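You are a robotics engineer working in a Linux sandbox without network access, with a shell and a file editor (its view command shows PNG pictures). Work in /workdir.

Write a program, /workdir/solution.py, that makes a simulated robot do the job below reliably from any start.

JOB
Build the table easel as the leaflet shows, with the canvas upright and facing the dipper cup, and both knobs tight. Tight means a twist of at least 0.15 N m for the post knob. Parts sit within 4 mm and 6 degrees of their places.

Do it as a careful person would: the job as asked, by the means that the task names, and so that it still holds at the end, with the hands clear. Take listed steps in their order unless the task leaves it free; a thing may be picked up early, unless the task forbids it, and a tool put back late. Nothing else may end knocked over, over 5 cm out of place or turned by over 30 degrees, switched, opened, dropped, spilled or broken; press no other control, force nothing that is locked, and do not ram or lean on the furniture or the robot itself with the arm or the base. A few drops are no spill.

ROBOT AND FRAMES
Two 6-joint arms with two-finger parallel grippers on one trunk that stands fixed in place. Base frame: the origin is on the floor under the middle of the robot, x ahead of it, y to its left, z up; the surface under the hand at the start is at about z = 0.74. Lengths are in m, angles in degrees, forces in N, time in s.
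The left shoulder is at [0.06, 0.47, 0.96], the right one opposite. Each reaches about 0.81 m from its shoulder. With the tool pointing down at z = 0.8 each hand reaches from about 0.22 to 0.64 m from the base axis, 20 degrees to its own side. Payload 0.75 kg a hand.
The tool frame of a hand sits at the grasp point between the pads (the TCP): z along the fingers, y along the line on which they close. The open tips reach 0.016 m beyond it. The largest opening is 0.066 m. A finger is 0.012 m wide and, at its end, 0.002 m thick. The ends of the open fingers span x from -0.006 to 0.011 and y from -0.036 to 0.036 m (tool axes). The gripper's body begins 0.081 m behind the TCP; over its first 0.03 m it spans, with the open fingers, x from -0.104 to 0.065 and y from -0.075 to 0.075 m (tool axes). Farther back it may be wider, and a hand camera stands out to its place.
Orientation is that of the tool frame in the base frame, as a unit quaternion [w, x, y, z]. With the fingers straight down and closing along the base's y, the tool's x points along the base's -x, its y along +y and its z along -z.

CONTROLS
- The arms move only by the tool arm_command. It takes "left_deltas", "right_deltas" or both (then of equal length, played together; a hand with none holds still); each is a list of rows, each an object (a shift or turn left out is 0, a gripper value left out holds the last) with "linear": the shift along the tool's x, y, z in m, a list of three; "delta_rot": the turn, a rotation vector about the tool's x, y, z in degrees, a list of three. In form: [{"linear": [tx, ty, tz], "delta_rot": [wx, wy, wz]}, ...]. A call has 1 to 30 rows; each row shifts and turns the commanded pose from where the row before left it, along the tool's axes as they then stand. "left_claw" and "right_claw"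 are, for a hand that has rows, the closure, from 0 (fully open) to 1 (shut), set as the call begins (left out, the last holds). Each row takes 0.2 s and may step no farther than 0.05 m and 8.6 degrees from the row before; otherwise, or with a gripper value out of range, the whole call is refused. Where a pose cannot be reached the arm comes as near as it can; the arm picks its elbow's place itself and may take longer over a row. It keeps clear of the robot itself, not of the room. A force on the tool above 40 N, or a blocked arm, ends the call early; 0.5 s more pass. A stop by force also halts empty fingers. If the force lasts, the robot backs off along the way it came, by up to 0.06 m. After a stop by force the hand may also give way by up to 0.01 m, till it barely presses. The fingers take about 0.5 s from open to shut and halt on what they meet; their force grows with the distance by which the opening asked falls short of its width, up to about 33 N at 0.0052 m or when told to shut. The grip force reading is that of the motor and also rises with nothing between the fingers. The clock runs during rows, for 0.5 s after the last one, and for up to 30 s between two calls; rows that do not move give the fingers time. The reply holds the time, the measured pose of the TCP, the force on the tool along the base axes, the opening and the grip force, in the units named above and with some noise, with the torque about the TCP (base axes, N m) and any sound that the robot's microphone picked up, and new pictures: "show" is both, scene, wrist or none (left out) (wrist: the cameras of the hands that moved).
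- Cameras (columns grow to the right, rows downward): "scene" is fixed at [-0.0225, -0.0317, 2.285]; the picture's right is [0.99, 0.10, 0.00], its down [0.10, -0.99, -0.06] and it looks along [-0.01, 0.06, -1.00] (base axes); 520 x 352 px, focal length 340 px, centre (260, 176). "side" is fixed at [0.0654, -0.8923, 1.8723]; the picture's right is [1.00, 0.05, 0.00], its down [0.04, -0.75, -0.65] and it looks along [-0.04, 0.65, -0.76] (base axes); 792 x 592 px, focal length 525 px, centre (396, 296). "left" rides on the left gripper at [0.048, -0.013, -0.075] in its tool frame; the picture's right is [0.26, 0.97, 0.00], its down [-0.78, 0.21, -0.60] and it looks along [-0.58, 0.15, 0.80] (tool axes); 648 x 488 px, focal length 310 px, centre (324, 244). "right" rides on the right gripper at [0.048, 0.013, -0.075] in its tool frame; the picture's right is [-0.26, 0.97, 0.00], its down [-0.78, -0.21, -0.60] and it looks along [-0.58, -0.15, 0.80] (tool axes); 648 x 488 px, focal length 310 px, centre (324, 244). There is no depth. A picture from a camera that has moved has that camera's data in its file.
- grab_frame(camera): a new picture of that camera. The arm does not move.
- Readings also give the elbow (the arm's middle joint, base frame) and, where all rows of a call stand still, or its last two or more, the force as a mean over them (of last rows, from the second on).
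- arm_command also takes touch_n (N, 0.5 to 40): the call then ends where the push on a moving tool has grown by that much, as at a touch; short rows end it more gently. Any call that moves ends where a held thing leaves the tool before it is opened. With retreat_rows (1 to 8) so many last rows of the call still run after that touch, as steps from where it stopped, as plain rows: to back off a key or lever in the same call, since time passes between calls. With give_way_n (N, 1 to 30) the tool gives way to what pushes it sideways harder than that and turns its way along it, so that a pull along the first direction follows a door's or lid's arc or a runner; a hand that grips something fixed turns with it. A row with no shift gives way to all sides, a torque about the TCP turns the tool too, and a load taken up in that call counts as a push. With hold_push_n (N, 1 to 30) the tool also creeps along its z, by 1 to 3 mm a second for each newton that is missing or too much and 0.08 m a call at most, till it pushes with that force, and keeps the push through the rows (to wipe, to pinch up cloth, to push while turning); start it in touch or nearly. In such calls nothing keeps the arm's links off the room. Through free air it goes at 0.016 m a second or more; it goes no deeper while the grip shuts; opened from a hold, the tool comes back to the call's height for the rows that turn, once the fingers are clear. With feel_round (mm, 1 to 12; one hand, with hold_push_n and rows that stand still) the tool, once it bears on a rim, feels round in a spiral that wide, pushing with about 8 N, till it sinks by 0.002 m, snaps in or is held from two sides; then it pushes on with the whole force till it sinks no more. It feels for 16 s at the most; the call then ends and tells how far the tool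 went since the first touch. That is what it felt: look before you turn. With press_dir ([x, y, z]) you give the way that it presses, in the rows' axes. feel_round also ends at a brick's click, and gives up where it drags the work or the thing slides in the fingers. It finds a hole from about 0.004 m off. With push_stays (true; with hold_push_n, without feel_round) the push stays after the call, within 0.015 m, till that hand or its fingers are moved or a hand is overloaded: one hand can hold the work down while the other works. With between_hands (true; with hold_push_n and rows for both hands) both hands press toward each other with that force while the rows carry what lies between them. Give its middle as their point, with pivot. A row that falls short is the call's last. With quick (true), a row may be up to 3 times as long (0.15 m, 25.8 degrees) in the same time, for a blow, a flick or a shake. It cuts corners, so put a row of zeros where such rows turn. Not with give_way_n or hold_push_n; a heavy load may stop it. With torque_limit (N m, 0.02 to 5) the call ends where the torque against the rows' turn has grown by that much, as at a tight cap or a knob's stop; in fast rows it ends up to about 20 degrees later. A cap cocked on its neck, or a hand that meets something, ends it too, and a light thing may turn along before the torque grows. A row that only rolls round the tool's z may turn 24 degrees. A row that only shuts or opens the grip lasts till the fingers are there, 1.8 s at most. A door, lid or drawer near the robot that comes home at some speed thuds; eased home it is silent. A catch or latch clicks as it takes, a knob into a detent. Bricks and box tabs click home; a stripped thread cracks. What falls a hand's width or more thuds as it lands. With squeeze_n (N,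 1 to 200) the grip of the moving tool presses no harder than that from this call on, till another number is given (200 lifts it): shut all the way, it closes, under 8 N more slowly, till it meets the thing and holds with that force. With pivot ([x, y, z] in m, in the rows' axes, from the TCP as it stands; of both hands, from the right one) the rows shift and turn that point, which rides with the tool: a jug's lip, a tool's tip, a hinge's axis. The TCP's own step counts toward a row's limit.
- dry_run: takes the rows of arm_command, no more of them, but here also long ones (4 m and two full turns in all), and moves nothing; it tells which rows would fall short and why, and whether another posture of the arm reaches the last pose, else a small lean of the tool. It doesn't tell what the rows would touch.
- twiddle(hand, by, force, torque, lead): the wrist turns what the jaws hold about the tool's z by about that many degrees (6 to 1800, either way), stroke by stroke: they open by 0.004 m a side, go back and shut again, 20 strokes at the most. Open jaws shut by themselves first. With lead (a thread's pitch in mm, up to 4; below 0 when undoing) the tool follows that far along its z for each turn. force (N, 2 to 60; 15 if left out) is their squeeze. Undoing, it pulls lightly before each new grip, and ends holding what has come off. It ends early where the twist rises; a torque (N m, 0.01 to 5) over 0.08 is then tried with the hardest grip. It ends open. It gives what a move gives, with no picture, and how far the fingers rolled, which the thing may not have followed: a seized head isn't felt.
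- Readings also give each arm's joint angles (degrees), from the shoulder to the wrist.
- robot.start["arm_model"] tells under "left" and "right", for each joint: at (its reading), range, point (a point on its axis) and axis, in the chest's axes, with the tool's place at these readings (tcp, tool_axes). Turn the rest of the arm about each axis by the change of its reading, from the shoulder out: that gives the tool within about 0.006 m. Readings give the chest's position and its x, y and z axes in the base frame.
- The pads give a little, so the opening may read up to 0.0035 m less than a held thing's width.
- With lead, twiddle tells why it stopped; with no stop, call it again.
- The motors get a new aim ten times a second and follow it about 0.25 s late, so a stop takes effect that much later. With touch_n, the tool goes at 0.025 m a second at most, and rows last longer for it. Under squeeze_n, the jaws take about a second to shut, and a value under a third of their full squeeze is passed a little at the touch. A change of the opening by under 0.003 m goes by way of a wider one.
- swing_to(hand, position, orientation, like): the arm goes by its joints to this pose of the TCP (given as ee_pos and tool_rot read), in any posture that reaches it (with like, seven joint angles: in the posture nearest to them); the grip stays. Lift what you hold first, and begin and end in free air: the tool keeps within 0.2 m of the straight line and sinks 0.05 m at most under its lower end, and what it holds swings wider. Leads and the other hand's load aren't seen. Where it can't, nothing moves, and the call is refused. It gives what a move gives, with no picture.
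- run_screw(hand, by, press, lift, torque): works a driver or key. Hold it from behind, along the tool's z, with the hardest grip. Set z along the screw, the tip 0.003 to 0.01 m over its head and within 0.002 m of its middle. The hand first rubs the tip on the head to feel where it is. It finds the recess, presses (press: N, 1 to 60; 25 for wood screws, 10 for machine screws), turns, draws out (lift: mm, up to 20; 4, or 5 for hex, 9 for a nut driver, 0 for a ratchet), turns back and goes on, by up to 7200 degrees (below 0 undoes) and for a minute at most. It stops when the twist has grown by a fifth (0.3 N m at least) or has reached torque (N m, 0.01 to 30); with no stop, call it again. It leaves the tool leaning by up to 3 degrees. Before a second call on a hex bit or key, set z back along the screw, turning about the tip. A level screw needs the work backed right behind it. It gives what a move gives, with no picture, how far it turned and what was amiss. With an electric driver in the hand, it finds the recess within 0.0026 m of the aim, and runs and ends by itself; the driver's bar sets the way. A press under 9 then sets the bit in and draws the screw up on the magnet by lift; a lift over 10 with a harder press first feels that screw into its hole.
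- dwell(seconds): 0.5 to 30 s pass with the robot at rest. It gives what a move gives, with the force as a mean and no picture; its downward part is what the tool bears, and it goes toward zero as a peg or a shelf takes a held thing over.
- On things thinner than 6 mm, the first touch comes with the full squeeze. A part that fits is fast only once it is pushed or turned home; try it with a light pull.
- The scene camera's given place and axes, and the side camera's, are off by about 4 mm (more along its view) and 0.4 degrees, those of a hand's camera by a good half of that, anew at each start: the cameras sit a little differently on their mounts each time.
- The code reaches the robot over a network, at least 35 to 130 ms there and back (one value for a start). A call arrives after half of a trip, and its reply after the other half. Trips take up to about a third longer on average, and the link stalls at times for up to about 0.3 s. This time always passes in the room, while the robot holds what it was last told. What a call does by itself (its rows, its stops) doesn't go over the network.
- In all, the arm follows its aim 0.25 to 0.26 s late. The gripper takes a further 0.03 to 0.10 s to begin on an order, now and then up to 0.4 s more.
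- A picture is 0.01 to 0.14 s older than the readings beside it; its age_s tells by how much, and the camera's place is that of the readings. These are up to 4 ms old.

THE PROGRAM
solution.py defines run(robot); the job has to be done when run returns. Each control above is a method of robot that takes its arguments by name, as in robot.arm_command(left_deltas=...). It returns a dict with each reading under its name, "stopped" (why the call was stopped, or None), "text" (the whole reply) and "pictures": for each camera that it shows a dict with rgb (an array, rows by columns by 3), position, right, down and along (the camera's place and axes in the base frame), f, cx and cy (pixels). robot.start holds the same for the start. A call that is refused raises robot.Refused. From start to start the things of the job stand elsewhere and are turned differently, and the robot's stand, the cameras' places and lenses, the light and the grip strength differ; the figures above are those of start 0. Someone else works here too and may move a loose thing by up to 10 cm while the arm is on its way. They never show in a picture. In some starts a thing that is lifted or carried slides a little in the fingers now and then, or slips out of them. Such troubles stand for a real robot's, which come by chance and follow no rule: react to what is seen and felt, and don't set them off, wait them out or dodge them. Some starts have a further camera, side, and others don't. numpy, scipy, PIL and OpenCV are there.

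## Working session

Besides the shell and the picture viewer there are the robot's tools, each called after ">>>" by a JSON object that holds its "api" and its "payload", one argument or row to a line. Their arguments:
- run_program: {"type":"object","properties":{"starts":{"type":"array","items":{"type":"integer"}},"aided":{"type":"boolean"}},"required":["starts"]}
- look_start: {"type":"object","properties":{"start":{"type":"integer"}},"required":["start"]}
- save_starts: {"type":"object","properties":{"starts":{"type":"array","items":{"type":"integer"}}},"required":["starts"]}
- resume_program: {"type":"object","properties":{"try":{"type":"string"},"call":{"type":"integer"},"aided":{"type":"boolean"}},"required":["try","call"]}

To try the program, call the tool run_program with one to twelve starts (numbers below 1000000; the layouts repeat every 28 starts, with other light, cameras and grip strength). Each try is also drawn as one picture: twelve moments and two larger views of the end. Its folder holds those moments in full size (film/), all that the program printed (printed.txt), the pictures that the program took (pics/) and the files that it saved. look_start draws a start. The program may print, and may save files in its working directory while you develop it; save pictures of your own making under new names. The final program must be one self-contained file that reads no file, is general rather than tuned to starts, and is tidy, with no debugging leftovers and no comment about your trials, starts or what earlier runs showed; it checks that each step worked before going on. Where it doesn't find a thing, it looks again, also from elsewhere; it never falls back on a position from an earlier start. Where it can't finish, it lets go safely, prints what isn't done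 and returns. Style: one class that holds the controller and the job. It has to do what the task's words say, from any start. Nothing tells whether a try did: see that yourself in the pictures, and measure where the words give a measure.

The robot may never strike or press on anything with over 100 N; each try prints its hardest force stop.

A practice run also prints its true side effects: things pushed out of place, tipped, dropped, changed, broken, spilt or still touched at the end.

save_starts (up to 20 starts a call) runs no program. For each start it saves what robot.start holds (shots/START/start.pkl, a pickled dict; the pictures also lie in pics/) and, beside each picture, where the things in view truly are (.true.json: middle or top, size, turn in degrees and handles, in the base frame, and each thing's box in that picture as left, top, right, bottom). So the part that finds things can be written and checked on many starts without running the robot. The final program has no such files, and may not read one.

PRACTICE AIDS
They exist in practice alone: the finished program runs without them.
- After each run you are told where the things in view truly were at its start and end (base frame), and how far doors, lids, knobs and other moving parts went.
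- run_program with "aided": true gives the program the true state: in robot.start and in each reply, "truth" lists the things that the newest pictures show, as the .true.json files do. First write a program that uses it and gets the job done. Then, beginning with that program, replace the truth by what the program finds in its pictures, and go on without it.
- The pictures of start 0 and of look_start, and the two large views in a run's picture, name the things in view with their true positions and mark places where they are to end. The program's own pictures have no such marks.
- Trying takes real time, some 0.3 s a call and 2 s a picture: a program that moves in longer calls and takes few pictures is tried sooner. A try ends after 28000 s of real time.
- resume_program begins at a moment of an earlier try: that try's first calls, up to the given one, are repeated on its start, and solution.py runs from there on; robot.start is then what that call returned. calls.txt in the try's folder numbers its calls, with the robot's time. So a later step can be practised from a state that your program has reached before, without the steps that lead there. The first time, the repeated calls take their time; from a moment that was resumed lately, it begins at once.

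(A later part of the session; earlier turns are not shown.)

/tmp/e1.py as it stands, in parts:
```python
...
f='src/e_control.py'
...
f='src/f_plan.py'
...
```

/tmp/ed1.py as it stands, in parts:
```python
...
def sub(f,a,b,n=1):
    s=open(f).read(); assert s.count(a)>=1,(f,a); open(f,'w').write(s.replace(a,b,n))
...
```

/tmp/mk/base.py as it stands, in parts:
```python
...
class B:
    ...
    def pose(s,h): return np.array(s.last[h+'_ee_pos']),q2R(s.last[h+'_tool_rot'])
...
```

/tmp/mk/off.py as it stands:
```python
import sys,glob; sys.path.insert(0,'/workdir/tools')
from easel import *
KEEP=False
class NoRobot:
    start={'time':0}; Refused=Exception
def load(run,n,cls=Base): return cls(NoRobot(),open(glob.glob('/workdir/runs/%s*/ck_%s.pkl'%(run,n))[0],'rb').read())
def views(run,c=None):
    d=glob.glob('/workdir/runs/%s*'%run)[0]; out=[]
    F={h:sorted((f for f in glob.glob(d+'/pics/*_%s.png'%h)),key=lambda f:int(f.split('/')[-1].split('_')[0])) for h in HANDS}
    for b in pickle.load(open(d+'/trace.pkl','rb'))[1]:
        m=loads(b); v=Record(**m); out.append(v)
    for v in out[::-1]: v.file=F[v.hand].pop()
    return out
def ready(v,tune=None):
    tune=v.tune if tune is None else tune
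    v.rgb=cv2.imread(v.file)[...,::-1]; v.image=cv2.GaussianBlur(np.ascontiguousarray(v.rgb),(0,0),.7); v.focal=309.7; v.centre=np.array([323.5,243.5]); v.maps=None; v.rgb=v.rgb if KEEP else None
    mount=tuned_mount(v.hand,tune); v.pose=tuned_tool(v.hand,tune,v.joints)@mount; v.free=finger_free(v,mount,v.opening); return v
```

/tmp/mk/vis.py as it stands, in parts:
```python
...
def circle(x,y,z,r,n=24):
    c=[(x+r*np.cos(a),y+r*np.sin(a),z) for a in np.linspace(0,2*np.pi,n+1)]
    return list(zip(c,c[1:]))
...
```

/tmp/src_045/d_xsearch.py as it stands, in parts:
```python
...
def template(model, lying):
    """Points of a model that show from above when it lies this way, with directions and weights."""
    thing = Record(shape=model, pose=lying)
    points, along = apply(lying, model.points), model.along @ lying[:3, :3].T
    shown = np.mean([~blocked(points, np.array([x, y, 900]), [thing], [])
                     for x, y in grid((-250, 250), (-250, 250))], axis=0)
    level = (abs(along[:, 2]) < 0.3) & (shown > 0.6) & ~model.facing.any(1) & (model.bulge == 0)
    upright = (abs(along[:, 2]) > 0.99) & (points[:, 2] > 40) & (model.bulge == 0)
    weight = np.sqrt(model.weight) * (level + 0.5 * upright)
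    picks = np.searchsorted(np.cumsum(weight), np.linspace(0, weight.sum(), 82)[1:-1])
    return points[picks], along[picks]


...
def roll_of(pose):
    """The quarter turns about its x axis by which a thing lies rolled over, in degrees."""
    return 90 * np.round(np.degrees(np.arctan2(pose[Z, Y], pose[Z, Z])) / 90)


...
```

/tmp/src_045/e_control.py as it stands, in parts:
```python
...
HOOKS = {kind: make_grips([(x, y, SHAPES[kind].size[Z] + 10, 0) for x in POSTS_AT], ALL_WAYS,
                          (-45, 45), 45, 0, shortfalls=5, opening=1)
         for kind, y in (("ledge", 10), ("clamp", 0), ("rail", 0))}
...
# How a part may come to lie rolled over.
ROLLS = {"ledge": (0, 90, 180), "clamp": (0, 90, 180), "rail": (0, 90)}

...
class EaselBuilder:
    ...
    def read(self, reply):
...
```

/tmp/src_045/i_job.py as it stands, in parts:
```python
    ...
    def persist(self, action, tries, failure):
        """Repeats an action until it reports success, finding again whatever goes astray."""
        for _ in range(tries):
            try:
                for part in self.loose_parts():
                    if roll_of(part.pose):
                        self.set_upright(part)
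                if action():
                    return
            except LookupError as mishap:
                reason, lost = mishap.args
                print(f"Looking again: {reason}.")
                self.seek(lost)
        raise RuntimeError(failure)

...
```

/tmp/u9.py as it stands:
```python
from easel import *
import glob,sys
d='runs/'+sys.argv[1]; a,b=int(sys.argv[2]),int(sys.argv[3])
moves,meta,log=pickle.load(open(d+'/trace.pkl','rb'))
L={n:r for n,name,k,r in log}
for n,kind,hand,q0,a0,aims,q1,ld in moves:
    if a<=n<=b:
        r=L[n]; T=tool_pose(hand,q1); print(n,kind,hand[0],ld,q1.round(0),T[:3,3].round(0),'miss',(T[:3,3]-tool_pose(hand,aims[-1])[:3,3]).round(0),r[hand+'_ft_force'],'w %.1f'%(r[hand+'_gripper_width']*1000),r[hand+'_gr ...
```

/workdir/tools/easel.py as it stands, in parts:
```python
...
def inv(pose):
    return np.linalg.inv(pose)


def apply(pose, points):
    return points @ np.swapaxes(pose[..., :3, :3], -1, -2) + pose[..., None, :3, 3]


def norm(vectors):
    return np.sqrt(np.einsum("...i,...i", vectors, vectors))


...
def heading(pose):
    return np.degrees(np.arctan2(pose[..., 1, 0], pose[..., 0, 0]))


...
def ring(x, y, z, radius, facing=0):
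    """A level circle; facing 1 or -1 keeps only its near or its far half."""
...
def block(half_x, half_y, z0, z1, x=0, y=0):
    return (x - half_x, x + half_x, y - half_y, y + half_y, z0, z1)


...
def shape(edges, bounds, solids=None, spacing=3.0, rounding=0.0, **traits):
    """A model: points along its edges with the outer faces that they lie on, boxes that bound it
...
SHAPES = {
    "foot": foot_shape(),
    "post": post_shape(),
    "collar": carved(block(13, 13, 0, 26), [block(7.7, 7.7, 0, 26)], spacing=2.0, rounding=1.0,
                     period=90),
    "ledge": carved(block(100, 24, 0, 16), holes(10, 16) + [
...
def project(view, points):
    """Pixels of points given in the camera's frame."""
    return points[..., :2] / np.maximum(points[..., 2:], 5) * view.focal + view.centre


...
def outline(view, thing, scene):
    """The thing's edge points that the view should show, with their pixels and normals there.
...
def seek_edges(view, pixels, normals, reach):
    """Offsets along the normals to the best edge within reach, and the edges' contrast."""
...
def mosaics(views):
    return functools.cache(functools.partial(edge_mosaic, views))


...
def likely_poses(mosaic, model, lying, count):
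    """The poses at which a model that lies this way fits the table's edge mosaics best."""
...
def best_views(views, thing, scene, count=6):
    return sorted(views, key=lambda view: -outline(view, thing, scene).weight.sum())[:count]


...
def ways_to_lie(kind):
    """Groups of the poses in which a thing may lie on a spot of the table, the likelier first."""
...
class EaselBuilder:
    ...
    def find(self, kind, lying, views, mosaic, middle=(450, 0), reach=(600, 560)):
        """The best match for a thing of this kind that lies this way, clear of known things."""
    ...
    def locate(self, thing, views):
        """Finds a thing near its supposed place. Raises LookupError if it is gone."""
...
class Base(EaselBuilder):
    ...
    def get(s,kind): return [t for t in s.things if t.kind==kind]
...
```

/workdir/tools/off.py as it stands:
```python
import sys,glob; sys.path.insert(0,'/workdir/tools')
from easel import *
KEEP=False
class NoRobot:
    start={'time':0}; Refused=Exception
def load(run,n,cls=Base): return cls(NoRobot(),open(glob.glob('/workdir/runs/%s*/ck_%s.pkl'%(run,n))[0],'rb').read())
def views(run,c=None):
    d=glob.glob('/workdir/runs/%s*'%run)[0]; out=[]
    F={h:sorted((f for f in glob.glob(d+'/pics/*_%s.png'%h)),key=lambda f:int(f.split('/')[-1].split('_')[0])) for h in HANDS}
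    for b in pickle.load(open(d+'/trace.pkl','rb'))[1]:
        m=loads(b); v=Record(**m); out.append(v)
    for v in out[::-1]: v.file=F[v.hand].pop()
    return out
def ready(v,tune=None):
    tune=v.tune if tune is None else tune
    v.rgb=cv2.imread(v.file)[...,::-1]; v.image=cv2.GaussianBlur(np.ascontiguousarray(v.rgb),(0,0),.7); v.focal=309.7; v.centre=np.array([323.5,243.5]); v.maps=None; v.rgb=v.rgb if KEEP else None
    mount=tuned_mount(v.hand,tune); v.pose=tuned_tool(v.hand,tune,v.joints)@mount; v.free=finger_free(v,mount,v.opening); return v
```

```bash
cd /workdir; ./lg 049 272 545 572 | cut -c1-200; ./py /tmp/u9.py 049_start272 562 569 | cut -c1-200; echo; tail -32 runs/049_start274/log.txt | cut -c1-200 | grep '^\['
```

```text
[545 902s]   foot -0.8 0.3 0.5 0.1 0.0 -0.3 | foot 0.87/13 post 0.67/29 post 0.91/25 canvas 0.88/41 clamp 0.85/83 
[545 902s]   foot -0.2 0.0 0.2 0.0 0.0 0.1 | foot 0.87/13 post 0.65/29 post 0.92/25 canvas 0.88/41 clamp 0.85/83 
[545 902s]   hold [ 1.1  0.1  0.3  0.2  0.1 -0. ] 2
[547 908s]   settled in 2 [-0.4 -0.2 -0.4 -0.4 -0.2 -0.4 -0.2 -0.2 -0.2 -0.2 -0.2 -0.2]
[548 910s]   h 28.2 [ 0.1  0.  -0.2 -0.4  0.  -0.3] [-0.6, 0.6, 0.9]
[549 911s]   foot 0.1 -0.5 -0.7 -0.1 -0.1 0.1 | foot 0.87/13 post 0.70/32 post 0.89/18 canvas 0.93/41 clamp 0.87/87 
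[549 911s]   foot -0.1 -0.1 -0.0 -0.0 0.0 0.1 | foot 0.87/13 post 0.69/32 post 0.89/18 canvas 0.94/41 clamp 0.87/87 
[549 911s]   hold [-0.1  0.1  0.1  0.1 -0.2  0. ] 2
[549 911s]   h 28.7 [-0.4  0.  -1.   0.9  0.1 -0. ] [-0.4, -0.2, 0.3]
[550 914s]   h 0.7 [ 0.3  0.4  0.   0.3  0.4 -0.1] [0.6, -1.4, 5.1]
[550 914s]   LOWER clamp True
[553 919s]   foot 0.4 -0.0 0.6 0.0 -0.1 -0.1 | foot 0.86/12 post 0.74/98 post 0.91/25 clamp 0.86/91 SEAT 0.2 0.2 -0.3 -0.0 -0.2 0.0
[553 919s] CK step rail rss 268 cpu 51
[553 919s] take rail right cost 26 tilt 20 [ 352. -230.  739.] final
[562 931s]   locate rail [-5.9  0.9 -0.2  0.2] sup 0.96/44 err 2/0
[566 939s]   settled in 2 [-0.5  0.2  0.4]
   STOPPED 567 arm_command stopped in row 1 (right hand): the force on the tool passed its limit at 40 N (the readings are from after the stop); the commanded pose is now the measured one
[568 942s]   grip 22.8 25.1 [-0.2  0.6  0.4  0.3 -0.1 -0.2]
563 steer r None [  31.   21.  118.   29.   40. -104.] [ 350. -225.  802.] miss [-4. -4. -4.] [-3.4, -2.0, 0.7] w 38.0 0.1 t 931.6 []
564 steer r None [  31.   27.  118.   34.   36. -110.] [ 349. -223.  764.] miss [-1. -2. -2.] [-0.5, 0.4, 2.4] w 38.0 0.0 t 933.6 []
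565 steer r None [  31.   28.  118.   34.   35. -111.] [ 350. -224.  759.] miss [-3. -4. -2.] [-2.0, -0.7, 2.2] w 38.0 0.1 t 936.4 []
566 steer r None [  31.   28.  119.   35.   34. -111.] [ 348. -224.  758.] miss [-4. -4. -2.] [-2.7, -2.8, 4.8] w 37.9 0.0 t 939.2 []
567 steer r None [  31.   28.  118.   35.   34. -111.] [ 348. -224.  758.] miss [-4. -4. -2.] [0.3, 0.4, 2.2] w 22.8 24.6 t 940.0 []
568 steer r None [  31.   28.  119.   35.   34. -112.] [ 348. -224.  758.] miss [-3. -3. -6.] [0.8, 0.4, 1.8] w 22.8 25.1 t 941.8 []
569 steer r rail [  31.   21.  118.   29.   41. -105.] [ 348. -225.  800.] miss [ -6.  -5. -14.] [-0.3, 0.5, -3.7] w 22.8 24.6 t 944.4 []

[850 1399s] CK withdraw cpu 56
[850 1399s] CK end cpu 56
```

```bash
cd /workdir; grep -h "tight" runs/049_start*/log.txt | awk '{print $5"/"$9}' | tr '\n' ' '; echo; cat runs/049_start274/printed.txt | cut -c1-150| head; grep -A30 "CK step cup" runs/049_start274/log.txt | cut -c1-200 | grep -v '^  '; ls runs/049_start274/pics | grep png | sort -n | tail -14 | tr '\n' ' '; sed -n 1,202p src/c_models.py
```

```text
0.24/6.1 0.26/6.1 0.25/6.1 0.27/6.1 0.23/6.1 0.28/6.1 0.25/6.1 0.24/6.1 0.26/6.1 0.24/6.1 0.23/6.1 0.24/6.1 0.25/6.1 0.23/6.1 0.24/6.1 0.25/6.1 0.24/6.1 0.25/6.1 0.24/6.1 0.26/6.1 0.30/6.6 0.23/6.1 0.26/6.1 0.24/6.1 
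! REFUSED 453 swing_to it found no way there; nothing moved [15.17354049790505, -55.410638458976194, 0.0, 95.0
Looking again: the cup slipped out of the fingers.
Traceback (most recent call last):
Stopped: the cup was not found again.
Not done: cup.

[798 1331s] CK step cup rss 271 cpu 53
[798 1331s] take cup left cost 14 tilt 30 [317. 302. 740.] final
[807 1342s]   locate cup [-0.2  0.4  0.8  0.5] sup 0.68/62 err 3/4
[810 1348s]   settled in 1 [-0.5 -0.4  0.2]
[811 1350s]   grip 37.2 24.0 [ 1.6 -0.5  0.  -0.2 -0.2  0.3]
Looking again: the cup slipped out of the fingers.
[814 1355s] CK seek cup cpu 54
[814 1355s]   at [ 387.  243. 1014.]
[827 1371s] find cup [485. 410. 740.] 17 m 0.06 s 0.43/82 err 7/3 
[850 1399s] find cup [584. 660. 740.] 0 m 0.09 s 0.51/36 err 274/1 
TB Traceback (most recent call last):

Traceback (most recent call last):
862_right.png 871_left.png 885_left.png 887_left.png 889_left.png 891_left.png 895_left.png 897_left.png 899_left.png 902_left.png 907_right.png 909_right.png 911_right.png 913_right.png # ---------------------------------------------------------------- shapes of the things
# A box is (x0, x1, y0, y1, z0, z1). An edge is (start, end, facing, bulge): it shows only from the
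# side that it faces, and with a bulge it is the outline of a cylinder round the line given.

def edge(start, end, facing=(0, 0, 0), bulge=0):
    return [(start, end, facing, bulge)]


def rim(box, z):
    corners = [(box[0], box[2], z), (box[1], box[2], z), (box[1], box[3], z), (box[0], box[3], z)]
    return sum((edge(corners[i - 1], corners[i]) for i in range(4)), [])


def uprights(box):
    return sum((edge((x, y, box[4]), (x, y, box[5])) for x in box[:2] for y in box[2:4]), [])


def wireframe(box):
    return rim(box, box[4]) + rim(box, box[5]) + uprights(box)


def ring(x, y, z, radius, facing=0):
    """A level circle; facing 1 or -1 keeps only its near or its far half."""
    angles = np.linspace(0, 2 * np.pi, 21)
    rays = np.c_[np.cos(angles), np.sin(angles), 0 * angles]
    points = (x, y, z) + radius * 1.004 * rays
    return sum((edge(points[i], points[i + 1], facing * (rays[i] + rays[i + 1]))
                for i in range(20)), [])


def flanks(radius, z0, z1):
    return sum((edge((0, 0, z0), (0, 0, z1), bulge=side * radius) for side in (-1, 1)), [])


def block(half_x, half_y, z0, z1, x=0, y=0):
    return (x - half_x, x + half_x, y - half_y, y + half_y, z0, z1)


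def carve(box, pockets):
    """The boxes that are left of a box with the pockets cut out."""
    pieces = [list(box)]
    for pocket in pockets:
        rest = []
        for piece in pieces:
            if any(pocket[i] >= piece[i + 1] or pocket[i + 1] <= piece[i] for i in (0, 2, 4)):
                rest.append(piece)
                continue
            for i in range(6):
                if (pocket[i] - piece[i]) * (-1) ** i > 0:
                    rest.append(piece[:i ^ 1] + [pocket[i]] + piece[(i ^ 1) + 1:])
                    piece[i] = pocket[i]
        pieces = rest
    return pieces


def shape(edges, bounds, solids=None, spacing=3.0, rounding=0.0, **traits):
    """A model: points along its edges with the outer faces that they lie on, boxes that bound it
    and boxes that block the view."""
    rows = []
    for start, end, facing, bulge in edges:
        line = np.subtract(end, start)
        count = max(1, int(norm(line) / spacing))
        weight = min(1.0, (6 / count) ** 0.8)
        rows += [[*(start + line * (i + 1) / (count + 1)), *unit(line), *facing, bulge, weight]
                 for i in range(count)]
    rows, bounds = np.array(rows), np.array(bounds, float)
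    balls = []
    for low, high in zip(bounds[:, 0::2], bounds[:, 1::2]):
        radius = min(high - low) / 2
        cells = [np.linspace(a + radius, b - radius, int(np.ceil((b - a) / radius / 1.6 - 0.3)))
                 for a, b in zip(low, high)]
        balls.append(grid(*cells, radius))
    low, high = bounds[:, 0::2].min(0), bounds[:, 1::2].max(0)
    faces = 1.0 * np.isclose(rows[:, :3], high) - np.isclose(rows[:, :3], low)
    return Record(points=rows[:, :3], along=rows[:, 3:6], facing=rows[:, 6:9], bulge=rows[:, 9],
                  faces=faces, rounding=rounding * (norm(faces) > 1.1),
                  weight=rows[:, 10], bounds=bounds, balls=np.vstack(balls),
                  solids=bounds if solids is None else np.array(solids, float),
                  middle=(low + high) / 2, size=high - low, **traits)


def carved(body, pockets, **traits):
    edges = wireframe(body)
    for pocket in pockets:
        edges += wireframe(pocket)
    open_ended = [pocket[:4] + (pocket[4] or -1, pocket[5] + 1) for pocket in pockets]
    return shape(edges, [body], carve(body, open_ended), **traits)


POSTS_AT = (-80, 80)
POST_LINE = 22.0
PLATE, BLOCK_TOP = 20.3, 37.7
WOOD_LENGTH, POST_LENGTH = 186.0, 210.0
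RECESS_AT = -44.0


def foot_shape():
    boxes = [block(109.9, 74.9, 5, PLATE)]
    boxes += [block(17.7, 29.6, PLATE, BLOCK_TOP, x, POST_LINE) for x in POSTS_AT]
    edges = sum(map(wireframe, boxes), []) + ring(0, RECESS_AT, PLATE, 20.3)
    for x in POSTS_AT:
        edges += rim(block(7.3, 7.3, 0, 0, x, POST_LINE), BLOCK_TOP)
    return shape(edges, boxes, spacing=4.0, period=360)


def post_shape():
    wood, stud = block(7, 7, 0, WOOD_LENGTH), block(3, 3, WOOD_LENGTH, POST_LENGTH)
    shaft, ends = block(7, 7, 2, WOOD_LENGTH - 3.3), block(5.6, 5.6, 0, WOOD_LENGTH)
    edges = wireframe(shaft) + rim(ends, 0) + rim(ends, WOOD_LENGTH)
    return shape(edges + flanks(2.85, WOOD_LENGTH, POST_LENGTH - 3), [wood, stud], [shaft, ends],
                 spacing=2.0, period=90)


def rail_shape():
    body = block(100, 12, 0, 12)
    return shape(wireframe(body) + ring(-80, 0, 12, 3.6) + ring(80, 0, 12, 3.6), [body], period=180)


def round_shape(bore, *drums):
    """Cylinders (radius, z0, z1), the widest first and with a bore in its top."""
    radius, _, height = drums[0]
    edges = ring(0, 0, height, radius) + ring(0, 0, height, bore)
    cores = []
    for r, z0, z1 in drums:
        edges += ring(0, 0, z0, r, 1) + flanks(r, z0, z1)
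        cores += [block(r * a, r * b, z0, z1) for a, b in ((.95, .26), (.7, .7), (.26, .95))]
    bounds = [block(radius * a, radius * b, 0, height) for a, b in ((1, .4), (.75, .75), (.4, 1))]
    return shape(edges, bounds, cores, period=15)


def leaflet_shape():
    """A sheet that leans back on its stand, filled out with steps."""
    corners = [(-210, -96, 1), (210, -96, 1), (210, 57, 265), (-210, 57, 265)]
    edges = sum((edge(corners[i - 1], corners[i]) for i in range(4)), [])
    steps = np.array([(-210, 210, -97 + 19 * i, 97, 0, 33.3 * (i + 1)) for i in range(8)])
    return shape(edges, steps, steps + (2, -2, 22, -36, 0, -2), spacing=8.0, period=360)


def holes(y, height):
    return [block(7.5, 7.5, 0, height, x, y) for x in POSTS_AT]


SHAPES = {
    "foot": foot_shape(),
    "post": post_shape(),
    "collar": carved(block(13, 13, 0, 26), [block(7.7, 7.7, 0, 26)], spacing=2.0, rounding=1.0,
                     period=90),
    "ledge": carved(block(100, 24, 0, 16), holes(10, 16) + [
        block(61, 9, 11.5, 16, y=10), block(90, 6, 12, 16, y=-12)], period=360),
    "canvas": carved(block(60, 8, 0, 90), [], period=360),
    "clamp": carved(block(100, 14, 0, 16), holes(0, 16) + [block(61, 9, 0, 4)], period=180),
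    "rail": rail_shape(),
    "knob": round_shape(3.45, (12.75, 4.7, 16), (8, 0, 4.7)),
    "cup": round_shape(18.2, (19, 0, 28)),
    "leaflet": leaflet_shape(),
    "holder": carved(block(60, 40, 0, 26), [block(8, 8, 6, 26, x) for x in (-35, 35)], period=180),
    "rest": carved(block(50, 30, 0, 16), [], period=180),
}


def obstacle(*boxes):
    boxes = np.array(boxes, float)
    low, high = boxes[:, 0::2].min(0), boxes[:, 1::2].max(0)
    model = Record(bounds=boxes, solids=boxes[:0], middle=(low + high) / 2, size=high - low)
    return Record(kind="obstacle", shape=model, pose=np.eye(4), seat=None)


TABLE_TOP = obstacle((-400, 1500, -1500, 1500, 0, TABLE))
PLATFORM_FRONT = 168
PLATFORM = obstacle((-400, PLATFORM_FRONT, -800, 800, 0, 830))
UNSEEN = obstacle((170, 1000, -900, 900, 0, 960), (570, 1000, -900, 900, 0, 1010))


def gaps(balls, things):
    """For each set of balls, the least distance to the things, up to 40."""
    columns = np.ascontiguousarray(balls.reshape(-1, 4).T)
    centres, radii = columns[:3], columns[3]
    least = np.full(len(radii), 40.0)
    for thing in things:
        axes, model = thing.pose[:3, :3], thing.shape
        middle, reach = axes @ model.middle + thing.pose[:3, 3], abs(axes) @ model.size / 2 + 40
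        near = np.arange(len(radii))
        for axis in (Z, Y, X):
            near = near[abs(centres[axis, near] - middle[axis]) - radii[near] < reach[axis]]
        if len(near):
            local = axes.T @ (centres[:, near] - thing.pose[:3, 3:])
            squares = (np.maximum(beyond_boxes(local, model.bounds), 0) ** 2).sum(0).min(0)
            least[near] = np.minimum(least[near], np.sqrt(squares) - radii[near])
    return least.reshape(balls.shape[:-1]).min(-1)


def gaps_between(balls, others):
    """For each set of balls, the least distance to the other balls."""
    apart = (cdist(others[:, :3], balls[..., :3].reshape(-1, 3)) - others[:, 3:]).min(0)
    return (apart.reshape(balls.shape[:-1]) - balls[..., 3]).min(-1)


def gap_to(thing, others, poses=None):
    """The least distance from a thing, at its own pose or at each of these, to the others."""
    return gaps(moved_balls(thing.pose if poses is None else poses, thing.shape.balls), others)
```

```bash
cd /workdir; python3 - <<'EOF'
import cv2,numpy as np,glob
d='runs/049_start274/pics/'
ims=[cv2.imread(d+f+'.png')[:300] for f in ['885_left','887_left','889_left','897_left']]
cv2.imwrite('view/b.png',np.vstack([np.hstack(ims[:2]),np.hstack(ims[2:])]))
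EOF
grep -h "slipped" runs/*/printed.txt | sort | uniq -c; ls -d runs/0[2-4]*_start* | wc -l; grep -l "slipped" runs/*/printed.txt | tr '\n' ' '; grep -A30 "CK step cup" runs/049_start274/log.txt | grep truth;  grep -A8 "slipped" runs/049_start247/log.txt | cut -c1-160
```

```text
      2     raise LookupError(f"the {lost.kind} slipped out of the fingers")
      1 Looking again: the canvas slipped out of the fingers.
      5 Looking again: the clamp slipped out of the fingers.
      2 Looking again: the cup slipped out of the fingers.
      7 Looking again: the ledge slipped out of the fingers.
      6 Looking again: the rail slipped out of the fingers.
      2 LookupError: the knob slipped out of the fingers
178
runs/029_start2/printed.txt runs/030_start2/printed.txt runs/034_start13/printed.txt runs/037_start44/printed.txt runs/038_start56/printed.txt runs/038_start62/printed.txt runs/038_start80/printed.txt runs/041_start168/printed.txt runs/042_start189/printed.txt runs/042_start202/printed.txt runs/043_start195/printed.txt runs/043_start220/printed.txt runs/043_start221/printed.txt runs/044_start227/printed.txt runs/044_start233/printed.txt runs/045_start238/printed.txt runs/046_start423/printed.txt runs/049_start247/printed.txt runs/049_start261/printed.txt runs/049_start274/printed.txt     truth dipper cup [0.485, 0.405, 0.759] 104.0 90 [0.732, 0.786] 
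Looking again: the cup slipped out of the fingers.
[736 1316s] CK seek cup cpu 56
[736 1316s]   at [ 416.   37. 1007.]
[753 1336s] find cup [559.  97. 740.] 11 m 0.44 s 0.89/143 err 8/6 
    truth dipper cup [0.564, 0.103, 0.754] -28.0 0 [0.74, 0.768] 
[753 1336s] CK step cup rss 271 cpu 57
[753 1336s] take cup left cost 16 tilt 30 [559.  97. 740.] final
[757 1343s]   locate cup [ 0.3  0.3  0.3 -1.3] sup 0.75/49 err 7/7
[760 1348s]   settled in 1 [ 0.8 -0.1  0.2]
```

View /workdir/view/b.png

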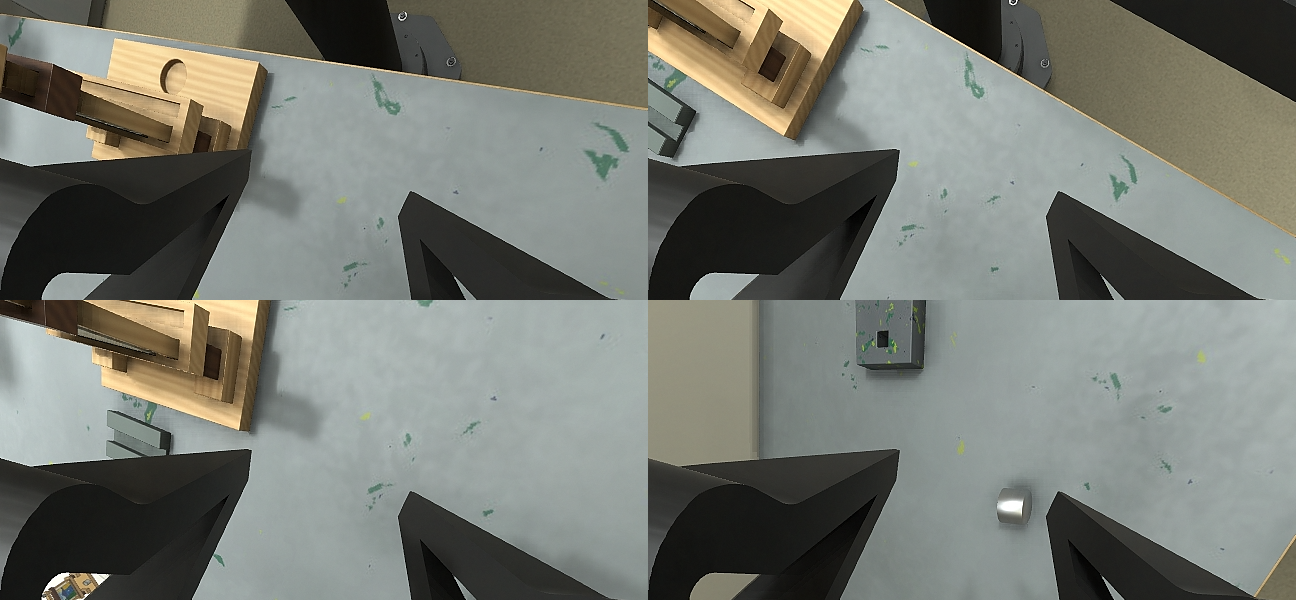

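```bash
cd /workdir; rm -rf /tmp/src_049; cp -r src /tmp/src_049; python3 - <<'EOF'
exec(open('/tmp/ed1.py').read())
sub('src/d_xsearch.py','''    points, along = apply(lying, model.points), model.along @ lying[:3, :3].T
''','''    along, upward = model.along @ lying[:3, :3].T, model.facing @ lying[Z, :3]
    points = apply(lying, model.points) + model.bulge[:, None] * np.cross(along, (0, 0, 1))
''')
sub('src/d_xsearch.py','''(shown > 0.6) & ~model.facing.any(1) & (model.bulge == 0)''','''(shown > 0.6) & (upward >= norm(model.facing) / 2)''')
sub('src/e_control.py','''"rail": (0, 90)}''','''"rail": (0, 90), "cup": (0, 90)}''')
sub('src/i_job.py','''                    if roll_of(part.pose):''','''                    if part.kind in HOOKS and roll_of(part.pose):''')
EOF
./mk.py; cat /tmp/w8.py; cat tools/base.py 2>/dev/null | head -5; cat mk.py; ls tools exp
```

```text
from off import *
import sys
class C(Base):
    def seek(s,p): print('SEEK',p.kind)
for run in sys.argv[1:]:
    d=glob.glob('/workdir/runs/%s*'%run)[0]
    ck=min(int(f.split('_')[-1][:-4]) for f in glob.glob(d+'/ck_*.pkl'))
    c=load(run,ck,C); old=list(c.things); V=[v for v in views(run) if v.n<=ck]
    V=[ready(v,c.arms[v.hand].tune) for v in V[-22:]]
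    t=time.process_time(); c.find_kit(V)
    print(run,'%.0fs'%(time.process_time()-t),[(t.kind,t.pose[:2,3].round(0).tolist(),round(t.merit,2)) for t in c.things if t.kind!='obstacle' and (min(norm(o.pose[:3,3]-t.pose[:3,3]) for o in old if o.kind==t.kind)>1.5 or t.kind in LOOSE and t.merit<.35)],flush=True)
import numpy as np, cv2, pickle
from scipy.spatial.transform import Rotation as Rot
def q2R(q): return Rot.from_quat([q[1],q[2],q[3],q[0]]).as_matrix()
def R2q(R):
    x,y,z,w=Rot.from_matrix(R).as_quat(); return [float(w),float(x),float(y),float(z)]
#!/usr/bin/env python3
"""mk.py [exp.py [run call]] -> solution.py ; without args: the final file"""
import sys,glob,base64,os
os.chdir('/workdir')
parts=sorted(glob.glob('src/*.py')); src=''.join(open(f).read() for f in parts)
open('tools/easel.py','w').write(src+open('tools/devlib.py').read())
if len(sys.argv)>1:
    st=''
    if len(sys.argv)>3: st=base64.b64encode(open(glob.glob('runs/%s*/ck_%s.pkl'%(sys.argv[2],sys.argv[3]))[0],'rb').read()).decode()
    src+=open('tools/devlib.py').read()+open(sys.argv[1]).read()+'\nSTATE=%r\n'%st
compile(src,'solution.py','exec'); open('solution.py','w').write(src)
exp:
common.py
e1.py
e10.py
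e11.py
e2.py
e3.py
e4.py
e5.py
e6.py
e7.py
e8.py
e9.py
full.py
knobtest.py
seek.py

tools:
base.py
calib_sets.py
devlib.py
dims.py
easel.py
geo.py
k.py
k2.pkl
k2.py
k3.py
lagfit.py
lay.py
lay2.py
mock.py
mock2.py
off.py
pv.py
replay.py
sets.py
tunes.npy
u1.py
virt.py
vis.py
```

```bash
cd /workdir; cat > /tmp/y1.py <<'EOF'
from off import *
import sys
def hyp(c,V,xy,reach):
    mo=mosaics(V); out=[]
    for g in ways_to_lie('cup')[:int(sys.argv[1])]:
        for ly in g:
            t=c.find('cup',ly,V,mo,xy,reach); out.append('r%d %s %.0f m %.2f s %.2f/%.0f = %.0f'%(roll_of(ly),t.pose[:3,3].round(0),heading(t.pose),t.merit,t.support,t.shown,t.merit*t.shown))
    return out
for run in sys.argv[2:]:
    if ':' in run:
        run,ck,a,b=run.split(':'); c=load(run,ck); V=[ready(v) for v in views(run) if int(a)<v.n<=int(b)]; reach=800
    else:
        d=glob.glob('/workdir/runs/%s*'%run)[0]
        ck=min(int(f.split('_')[-1][:-4]) for f in glob.glob(d+'/ck_*.pkl')); reach=200
        c=load(run,ck); V=[v for v in views(run) if v.n<=ck]; V=[ready(v,c.arms[v.hand].tune) for v in V[-22:]]
    cup=c.get('cup')[0]; c.things=[t for t in c.things if t is not cup and t.kind!='obstacle']
    if reach==200: V=best_views(V,cup,c.things,4)
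    print(run,' | '.join(hyp(c,V,cup.pose[:2,3],reach)),flush=True)
EOF
./py /tmp/y1.py 1 049_start274:814:814:850 049_start247:736:736:753 $(ls runs | grep -E '^04[59]_start')
```

```text
049_start274 r0 [583. 660. 740.] 0 m 0.09 s 0.51/36 = 3 | r90 [424. 687. 759.] 0 m 0.07 s 0.29/65 = 4
049_start247 r0 [559.  97. 740.] 11 m 0.49 s 0.89/143 = 71 | r90 [620. 112. 755.] 90 m 0.11 s 0.37/102 = 11
045_start235 r0 [244. -91. 740.] 0 m 0.68 s 0.92/203 = 139 | r90 [201. -95. 760.] 91 m 0.06 s 0.28/181 = 11
045_start236 r0 [431. -44. 740.] 14 m 0.62 s 0.88/213 = 133 | r90 [418. -39. 754.] 89 m 0.08 s 0.38/108 = 9
045_start237 r0 [323.  25. 739.] 11 m 0.68 s 0.93/215 = 145 | r90 [179. -21. 759.] 88 m 0.09 s 0.33/65 = 6
045_start238 r0 [ 403. -105.  740.] 19 m 0.70 s 0.93/213 = 149 | r90 [ 509. -186.  758.] 90 m 0.26 s 0.60/5 = 1
045_start239 r0 [384. 278. 741.] 10 m 0.73 s 0.93/226 = 166 | r90 [382. 284. 757.] 11 m 0.08 s 0.35/188 = 14
045_start240 r0 [316.  38. 740.] 10 m 0.64 s 0.88/219 = 140 | r90 [309.  40. 762.] 75 m 0.12 s 0.45/194 = 23
045_start241 r0 [317. -68. 739.] 10 m 0.62 s 0.91/213 = 132 | r90 [ 323. -213.  759.] 89 m 0.05 s 0.26/51 = 2
045_start242 r0 [550.  93. 740.] 11 m 0.62 s 0.89/213 = 132 | r90 [533.  91. 758.] 91 m 0.14 s 0.43/124 = 17
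045_start244 r0 [468. -85. 740.] 16 m 0.69 s 0.90/212 = 146 | r90 [466. -64. 759.] 3 m 0.15 s 0.46/117 = 18
045_start245 r0 [281. 252. 739.] 10 m 0.67 s 0.91/211 = 140 | r90 [281. 264. 755.] -1 m 0.22 s 0.54/169 = 38
045_start246 r0 [317. 300. 740.] 10 m 0.56 s 0.83/209 = 117 | r90 [311. 309. 759.] 28 m 0.16 s 0.42/208 = 33
045_start250 r0 [431. 116. 740.] 10 m 0.68 s 0.90/209 = 143 | r90 [423. 103. 756.] 134 m 0.12 s 0.40/119 = 14
049_start247 r0 [520. 276. 740.] 13 m 0.69 s 0.92/210 = 144 | r90 [505. 275. 758.] 90 m 0.19 s 0.47/122 = 23
049_start248 r0 [320. -87. 740.] 15 m 0.61 s 0.89/215 = 131 | r90 [309. -79. 755.] 62 m 0.06 s 0.34/140 = 8
049_start249 r0 [313.  33. 740.] 14 m 0.58 s 0.84/203 = 118 | r90 [304.  23. 754.] 135 m 0.15 s 0.47/143 = 21
049_start251 r0 [266. -41. 741.] 13 m 0.63 s 0.88/206 = 130 | r90 [313.  90. 754.] 91 m 0.06 s 0.27/59 = 4
049_start252 r0 [357. 252. 740.] 10 m 0.60 s 0.86/218 = 130 | r90 [359. 261. 760.] 3 m 0.19 s 0.48/209 = 39
049_start255 r0 [387. -36. 740.] 10 m 0.68 s 0.91/207 = 141 | r90 [380. -30. 760.] 45 m 0.14 s 0.44/163 = 23
049_start258 r0 [381.  86. 740.] 12 m 0.66 s 0.92/213 = 141 | r90 [382. 112. 759.] -1 m 0.06 s 0.33/187 = 11
049_start261 r0 [303.  21. 740.] 8 m 0.69 s 0.91/216 = 149 | r90 [411.  -6. 756.] 101 m 0.12 s 0.45/92 = 11
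049_start268 r0 [315.  36. 740.] 12 m 0.64 s 0.89/219 = 140 | r90 [310.  51. 760.] 45 m 0.07 s 0.34/182 = 13
049_start272 r0 [467. -84. 740.] 14 m 0.68 s 0.91/210 = 143 | r90 [466. -64. 760.] 2 m 0.21 s 0.52/121 = 26
049_start274 r0 [317. 301. 740.] 10 m 0.64 s 0.88/213 = 137 | r90 [317. 311. 760.] 2 m 0.16 s 0.45/196 = 31
049_start420 r0 [357. 252. 740.] 12 m 0.66 s 0.89/222 = 146 | r90 [354. 262. 759.] 15 m 0.27 s 0.60/209 = 56
```

```bash
cd /workdir; cat > /tmp/y2.py <<'EOF'
from off import *
run='049_start274'; c=load(run,814); V=[ready(v) for v in views(run) if 814<v.n<=850]
cup=c.get('cup')[0]; c.things=[t for t in c.things if t is not cup and t.kind!='obstacle']
ly=ways_to_lie('cup')[0][1]
for m,p in likely_poses(mosaics(V),SHAPES['cup'],ly,300):
    if norm(p[:2,3]-(485,408))<25 or m>.7: print('%.2f'%m,p[:3,3].round(0),'%.0f'%heading(p))
t=c.find('cup',ly,V,mosaics(V),(485,408),30); print(t.pose[:3,3],heading(t.pose),t.merit,t.support,t.shown)
tiles=[]
for v in V:
    px=project(v,apply(inv(v.pose),np.array([[485,408,759.]])))[0]
    print(v.n,v.file[-14:],px.round(0))
    if (px>10).all() and px[0]<640 and px[1]<480 and v.free[int(px[1]),int(px[0])]:
        M=np.array([[4,0,160-4*px[0]],[0,4,160-4*px[1]]]); im=cv2.warpAffine(v.image[...,::-1].copy(),M,(320,320),flags=cv2.INTER_CUBIC); raw=im.copy()
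        for p in outline(v,t,c.things).pixels: cv2.circle(im,tuple(int(a) for a in M@[*p,1]),1,(0,0,255),-1)
        tiles.append(np.vstack([raw,im]))
cv2.imwrite('view/b.png',np.hstack(tiles))
EOF
./py /tmp/y2.py
```

```text
0.93 [380.  84. 759.] 90
0.93 [386. 142. 759.] 0
0.93 [380. 142. 759.] 0
0.93 [382. 142. 759.] 0
0.91 [388. 686. 759.] 0
0.91 [376.  28. 759.] 90
0.90 [388.  30. 759.] 90
0.89 [388.  16. 759.] 90
0.89 [384.   0. 759.] 90
0.89 [384. -10. 759.] 90
0.89 [386. -10. 759.] 90
0.89 [386. -12. 759.] 90
0.88 [368. -76. 759.] 90
0.88 [682. 306. 759.] 0
0.88 [390. 130. 759.] 0
0.88 [354.  26. 759.] 90
0.88 [354.  24. 759.] 90
0.87 [354.  10. 759.] 90
0.87 [354.  -6. 759.] 90
0.87 [354.  -8. 759.] 90
0.86 [422. 684. 759.] 0
0.86 [420. 684. 759.] 0
0.86 [362. 154. 759.] 0
0.86 [362. 156. 759.] 0
0.86 [364. 154. 759.] 0
0.85 [ 236. -338.  759.] 0
0.85 [ 226. -338.  759.] 0
0.85 [ 222. -338.  759.] 0
0.85 [ 224. -338.  759.] 0
0.85 [156. 474. 759.] 90
0.85 [ 238. -338.  759.] 0
0.85 [156. 512. 759.] 90
0.85 [ 548. -480.  759.] 0
0.85 [ 550. -482.  759.] 0
0.85 [156. 510. 759.] 90
0.85 [156. 528. 759.] 90
0.85 [156. 514. 759.] 90
0.85 [156. 516. 759.] 90
0.85 [156. 518. 759.] 90
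0.85 [ 552. -482.  759.] 0
0.85 [156. 524. 759.] 90
0.85 [156. 520. 759.] 90
0.85 [370. -40. 759.] 90
0.85 [370. -44. 759.] 90
0.84 [378. 178. 759.] 90
0.83 [490. 672. 759.] 0
0.83 [ 220. -310.  759.] 0
0.83 [458. 676. 759.] 0
0.83 [156. 490. 759.] 90
0.83 [ 360. -596.  759.] 0
0.81 [656. 204. 759.] 90
0.81 [ 730. -288.  759.] 90
0.81 [ 730. -290.  759.] 90
0.81 [504. 670. 759.] 0
0.81 [486. 414. 759.] 15
0.81 [442. 680. 759.] 0
0.81 [534. 652. 759.] 165
0.81 [360.  48. 759.] 75
0.81 [ 366. -554.  759.] 165
0.81 [532. 652. 759.] 165
0.81 [ 754. -312.  759.] 90
0.81 [ 754. -304.  759.] 75
0.81 [440. 680. 759.] 0
0.81 [ 726. -310.  759.] 90
0.81 [646. 260. 759.] 105
0.80 [ 550. -593.  759.] 120
0.80 [360. 124. 759.] 0
0.80 [514. 654. 759.] 165
0.79 [352.  82. 759.] 90
0.79 [ 484. -474.  759.] 0
0.78 [376.  50. 759.] 90
0.78 [400. 664. 759.] 0
0.78 [406. 642. 759.] 165
0.78 [692. 270. 759.] 90
0.77 [ 542. -644.  759.] 105
0.77 [488. 656. 759.] 165
0.77 [490. 656. 759.] 165
0.77 [432. 662. 759.] 0
0.77 [ 553. -632.  759.] 150
0.77 [484. 700. 759.] 0
0.77 [486. 700. 759.] 0
0.77 [418. -38. 759.] 90
0.77 [562. 666. 759.] 0
0.76 [504. 700. 759.] 0
0.76 [502. 700. 759.] 0
0.76 [552. 700. 759.] 0
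0.76 [550. 700. 759.] 0
0.75 [684. 292. 759.] 0
0.75 [158. 572. 759.] 75
0.75 [ 550. -659.  759.] 120
0.75 [326.  18. 759.] 90
0.75 [692.  -2. 759.] 75
0.75 [472. 700. 759.] 0
0.75 [ 538. -652.  759.] 165
0.75 [398.  76. 759.] 90
0.75 [398.  74. 759.] 90
0.75 [576. 666. 759.] 0
0.75 [ 553. -564.  759.] 150
0.75 [416.   2. 759.] 90
0.75 [394. -70. 759.] 90
0.74 [702. 204. 759.] 90
0.74 [ 738. -246.  759.] 90
0.74 [330. -54. 759.] 90
0.74 [418. -24. 759.] 90
0.74 [ 704. -270.  759.] 90
0.73 [628. 196. 759.] 105
0.73 [524. 700. 759.] 0
0.73 [522. 700. 759.] 0
0.73 [268. -10. 759.] 90
0.72 [344. -48. 759.] 90
0.72 [454. 700. 759.] 0
0.72 [ 472. -632.  759.] 105
0.72 [ 530. -548.  759.] 135
0.72 [158. 548. 759.] 90
0.72 [ 698. -312.  759.] 90
0.72 [624. 216. 759.] 105
0.72 [158. 550. 759.] 90
0.72 [ 446. -576.  759.] 90
0.72 [ 446. -574.  759.] 90
0.72 [270. 106. 759.] 90
0.71 [352. -72. 759.] 90
0.71 [618. 264. 759.] 105
0.71 [ 766. -234.  759.] 90
0.71 [ 666. -292.  759.] 90
0.71 [ 469. -642.  759.] 150
0.70 [476. -62. 759.] 90
0.70 [ 662. -156.  759.] 75
0.70 [344. -62. 759.] 90
0.61 [488. 392. 759.] 15
[485.56 413.94 761.32] 15.72707788073423 0.2177262347733702 0.5184575886988861 122.90256450599026
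821 s/885_left.png [497. 390.]
823 s/887_left.png [358. 348.]
825 s/889_left.png [521. 304.]
827 s/891_left.png [396. 280.]
831 s/895_left.png [366. 311.]
833 s/897_left.png [368. 215.]
835 s/899_left.png [328. 466.]
837 s/902_left.png [-35. 405.]
842 /907_right.png [692. 382.]
844 /909_right.png [956.  92.]
846 /911_right.png [ 206. -312.]
848 /913_right.png [ 614. -230.]
```

View /workdir/view/b.png

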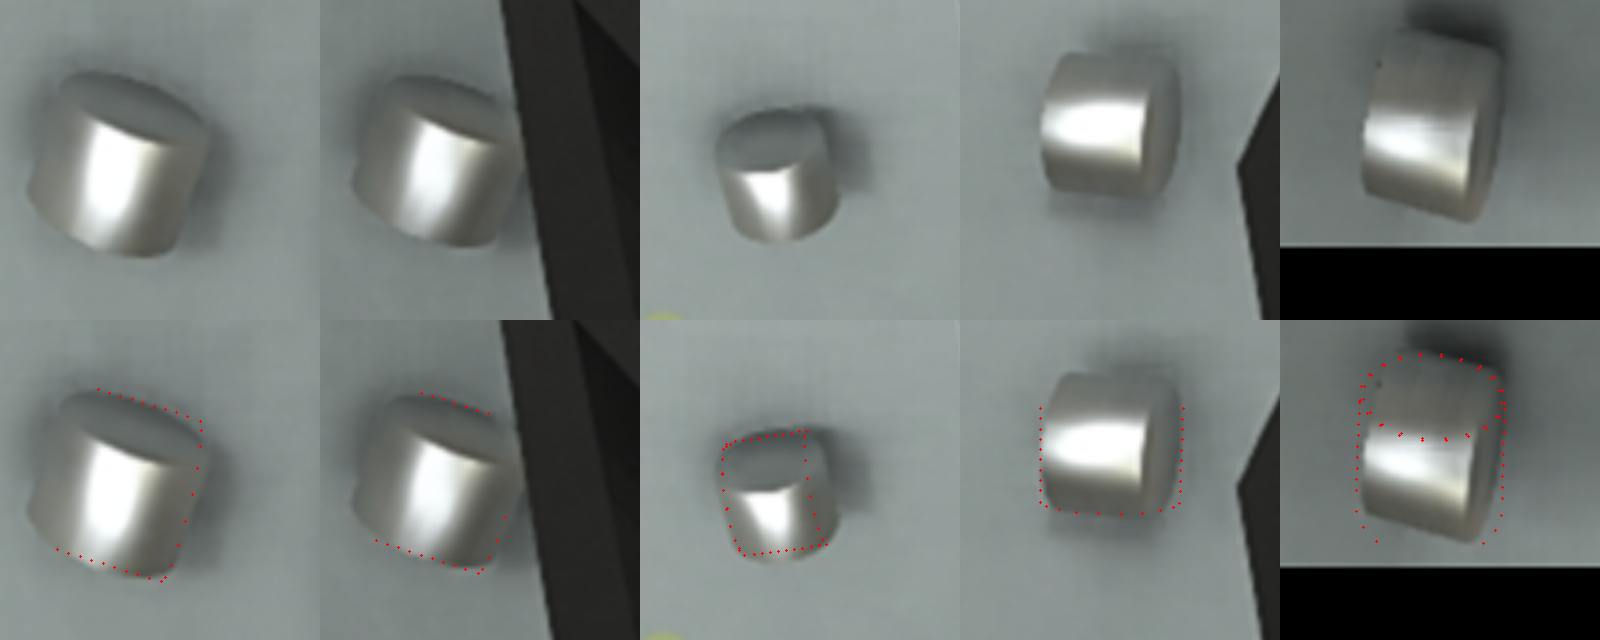

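```bash
cd /workdir; cat > /tmp/y3.py <<'EOF'
from off import *
import sys
tiles=[];tab={}
for run in sys.argv[1:]:
    L=open('runs/%s/log.txt'%run).read().split('\n')
    i=[k for k,l in enumerate(L) if 'CK step cup' in l][0]; ck=int(L[i].split()[0][1:]); n=int([l for l in L[i:] if 'locate cup' in l][0].split()[0][1:])
    c=load(run,ck)
    try: v=[ready(v) for v in views(run) if v.n==n][0]
    except Exception as e: print(run,e); continue
    cup=c.get('cup')[0]; EaselBuilder.locate(c,cup,[v])
    for z in (1,1.5,2,2.5,3,4):
        for r in (16.5,17,17.5,18,18.3):
            f=Record(shape=shape(ring(0,0,z,r,-1),[block(19,19,0,28)],[block(1,1,-9,-8)]),pose=cup.pose)
            o=outline(v,f,[]); eye=(inv(cup.pose)@v.pose)[:3,3]; at=o.points+(eye-o.points)*((28-z)/(eye[2]-z)); ok=norm(at[:,:2])<17
            off,con=seek_edges(v,o.pixels,o.normals,5)
            tab.setdefault((z,r),[]).extend(abs(off[ok]))
    px=project(v,apply(inv(v.pose)@cup.pose,np.array([[0,0,14.]])))[0]
    M=np.array([[2.5,0,130-2.5*px[0]],[0,2.5,130-2.5*px[1]]]); im=cv2.warpAffine(v.image[...,::-1].copy(),M,(260,260),flags=cv2.INTER_CUBIC)
    for p in outline(v,cup,c.things).pixels: cv2.circle(im,tuple(int(a) for a in M@[*p,1]),1,(0,0,255),-1)
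    tiles.append(im)
for z in (1,1.5,2,2.5,3,4): print(z,['%.2f/%d'%(np.median(tab[z,r]),len(tab[z,r])) for r in (16.5,17,17.5,18,18.3)])
cv2.imwrite('view/b.png',np.vstack([np.hstack(tiles[:5]),np.hstack(tiles[5:10])]))
EOF
./py /tmp/y3.py $(ls runs | grep -E '^04[59]_start')
```

```text
1 ['3.93/166', '3.58/166', '2.71/166', '1.75/166', '1.16/163']
1.5 ['3.80/168', '2.96/168', '2.00/167', '1.03/167', '0.49/166']
2 ['3.08/170', '2.24/168', '1.27/168', '0.34/168', '0.37/167']
2.5 ['2.49/171', '1.47/170', '0.53/169', '0.51/168', '1.09/168']
3 ['1.73/172', '0.79/171', '0.37/170', '1.30/170', '1.89/169']
4 ['0.42/175', '0.87/172', '1.84/172', '2.80/171', '3.39/171']
```

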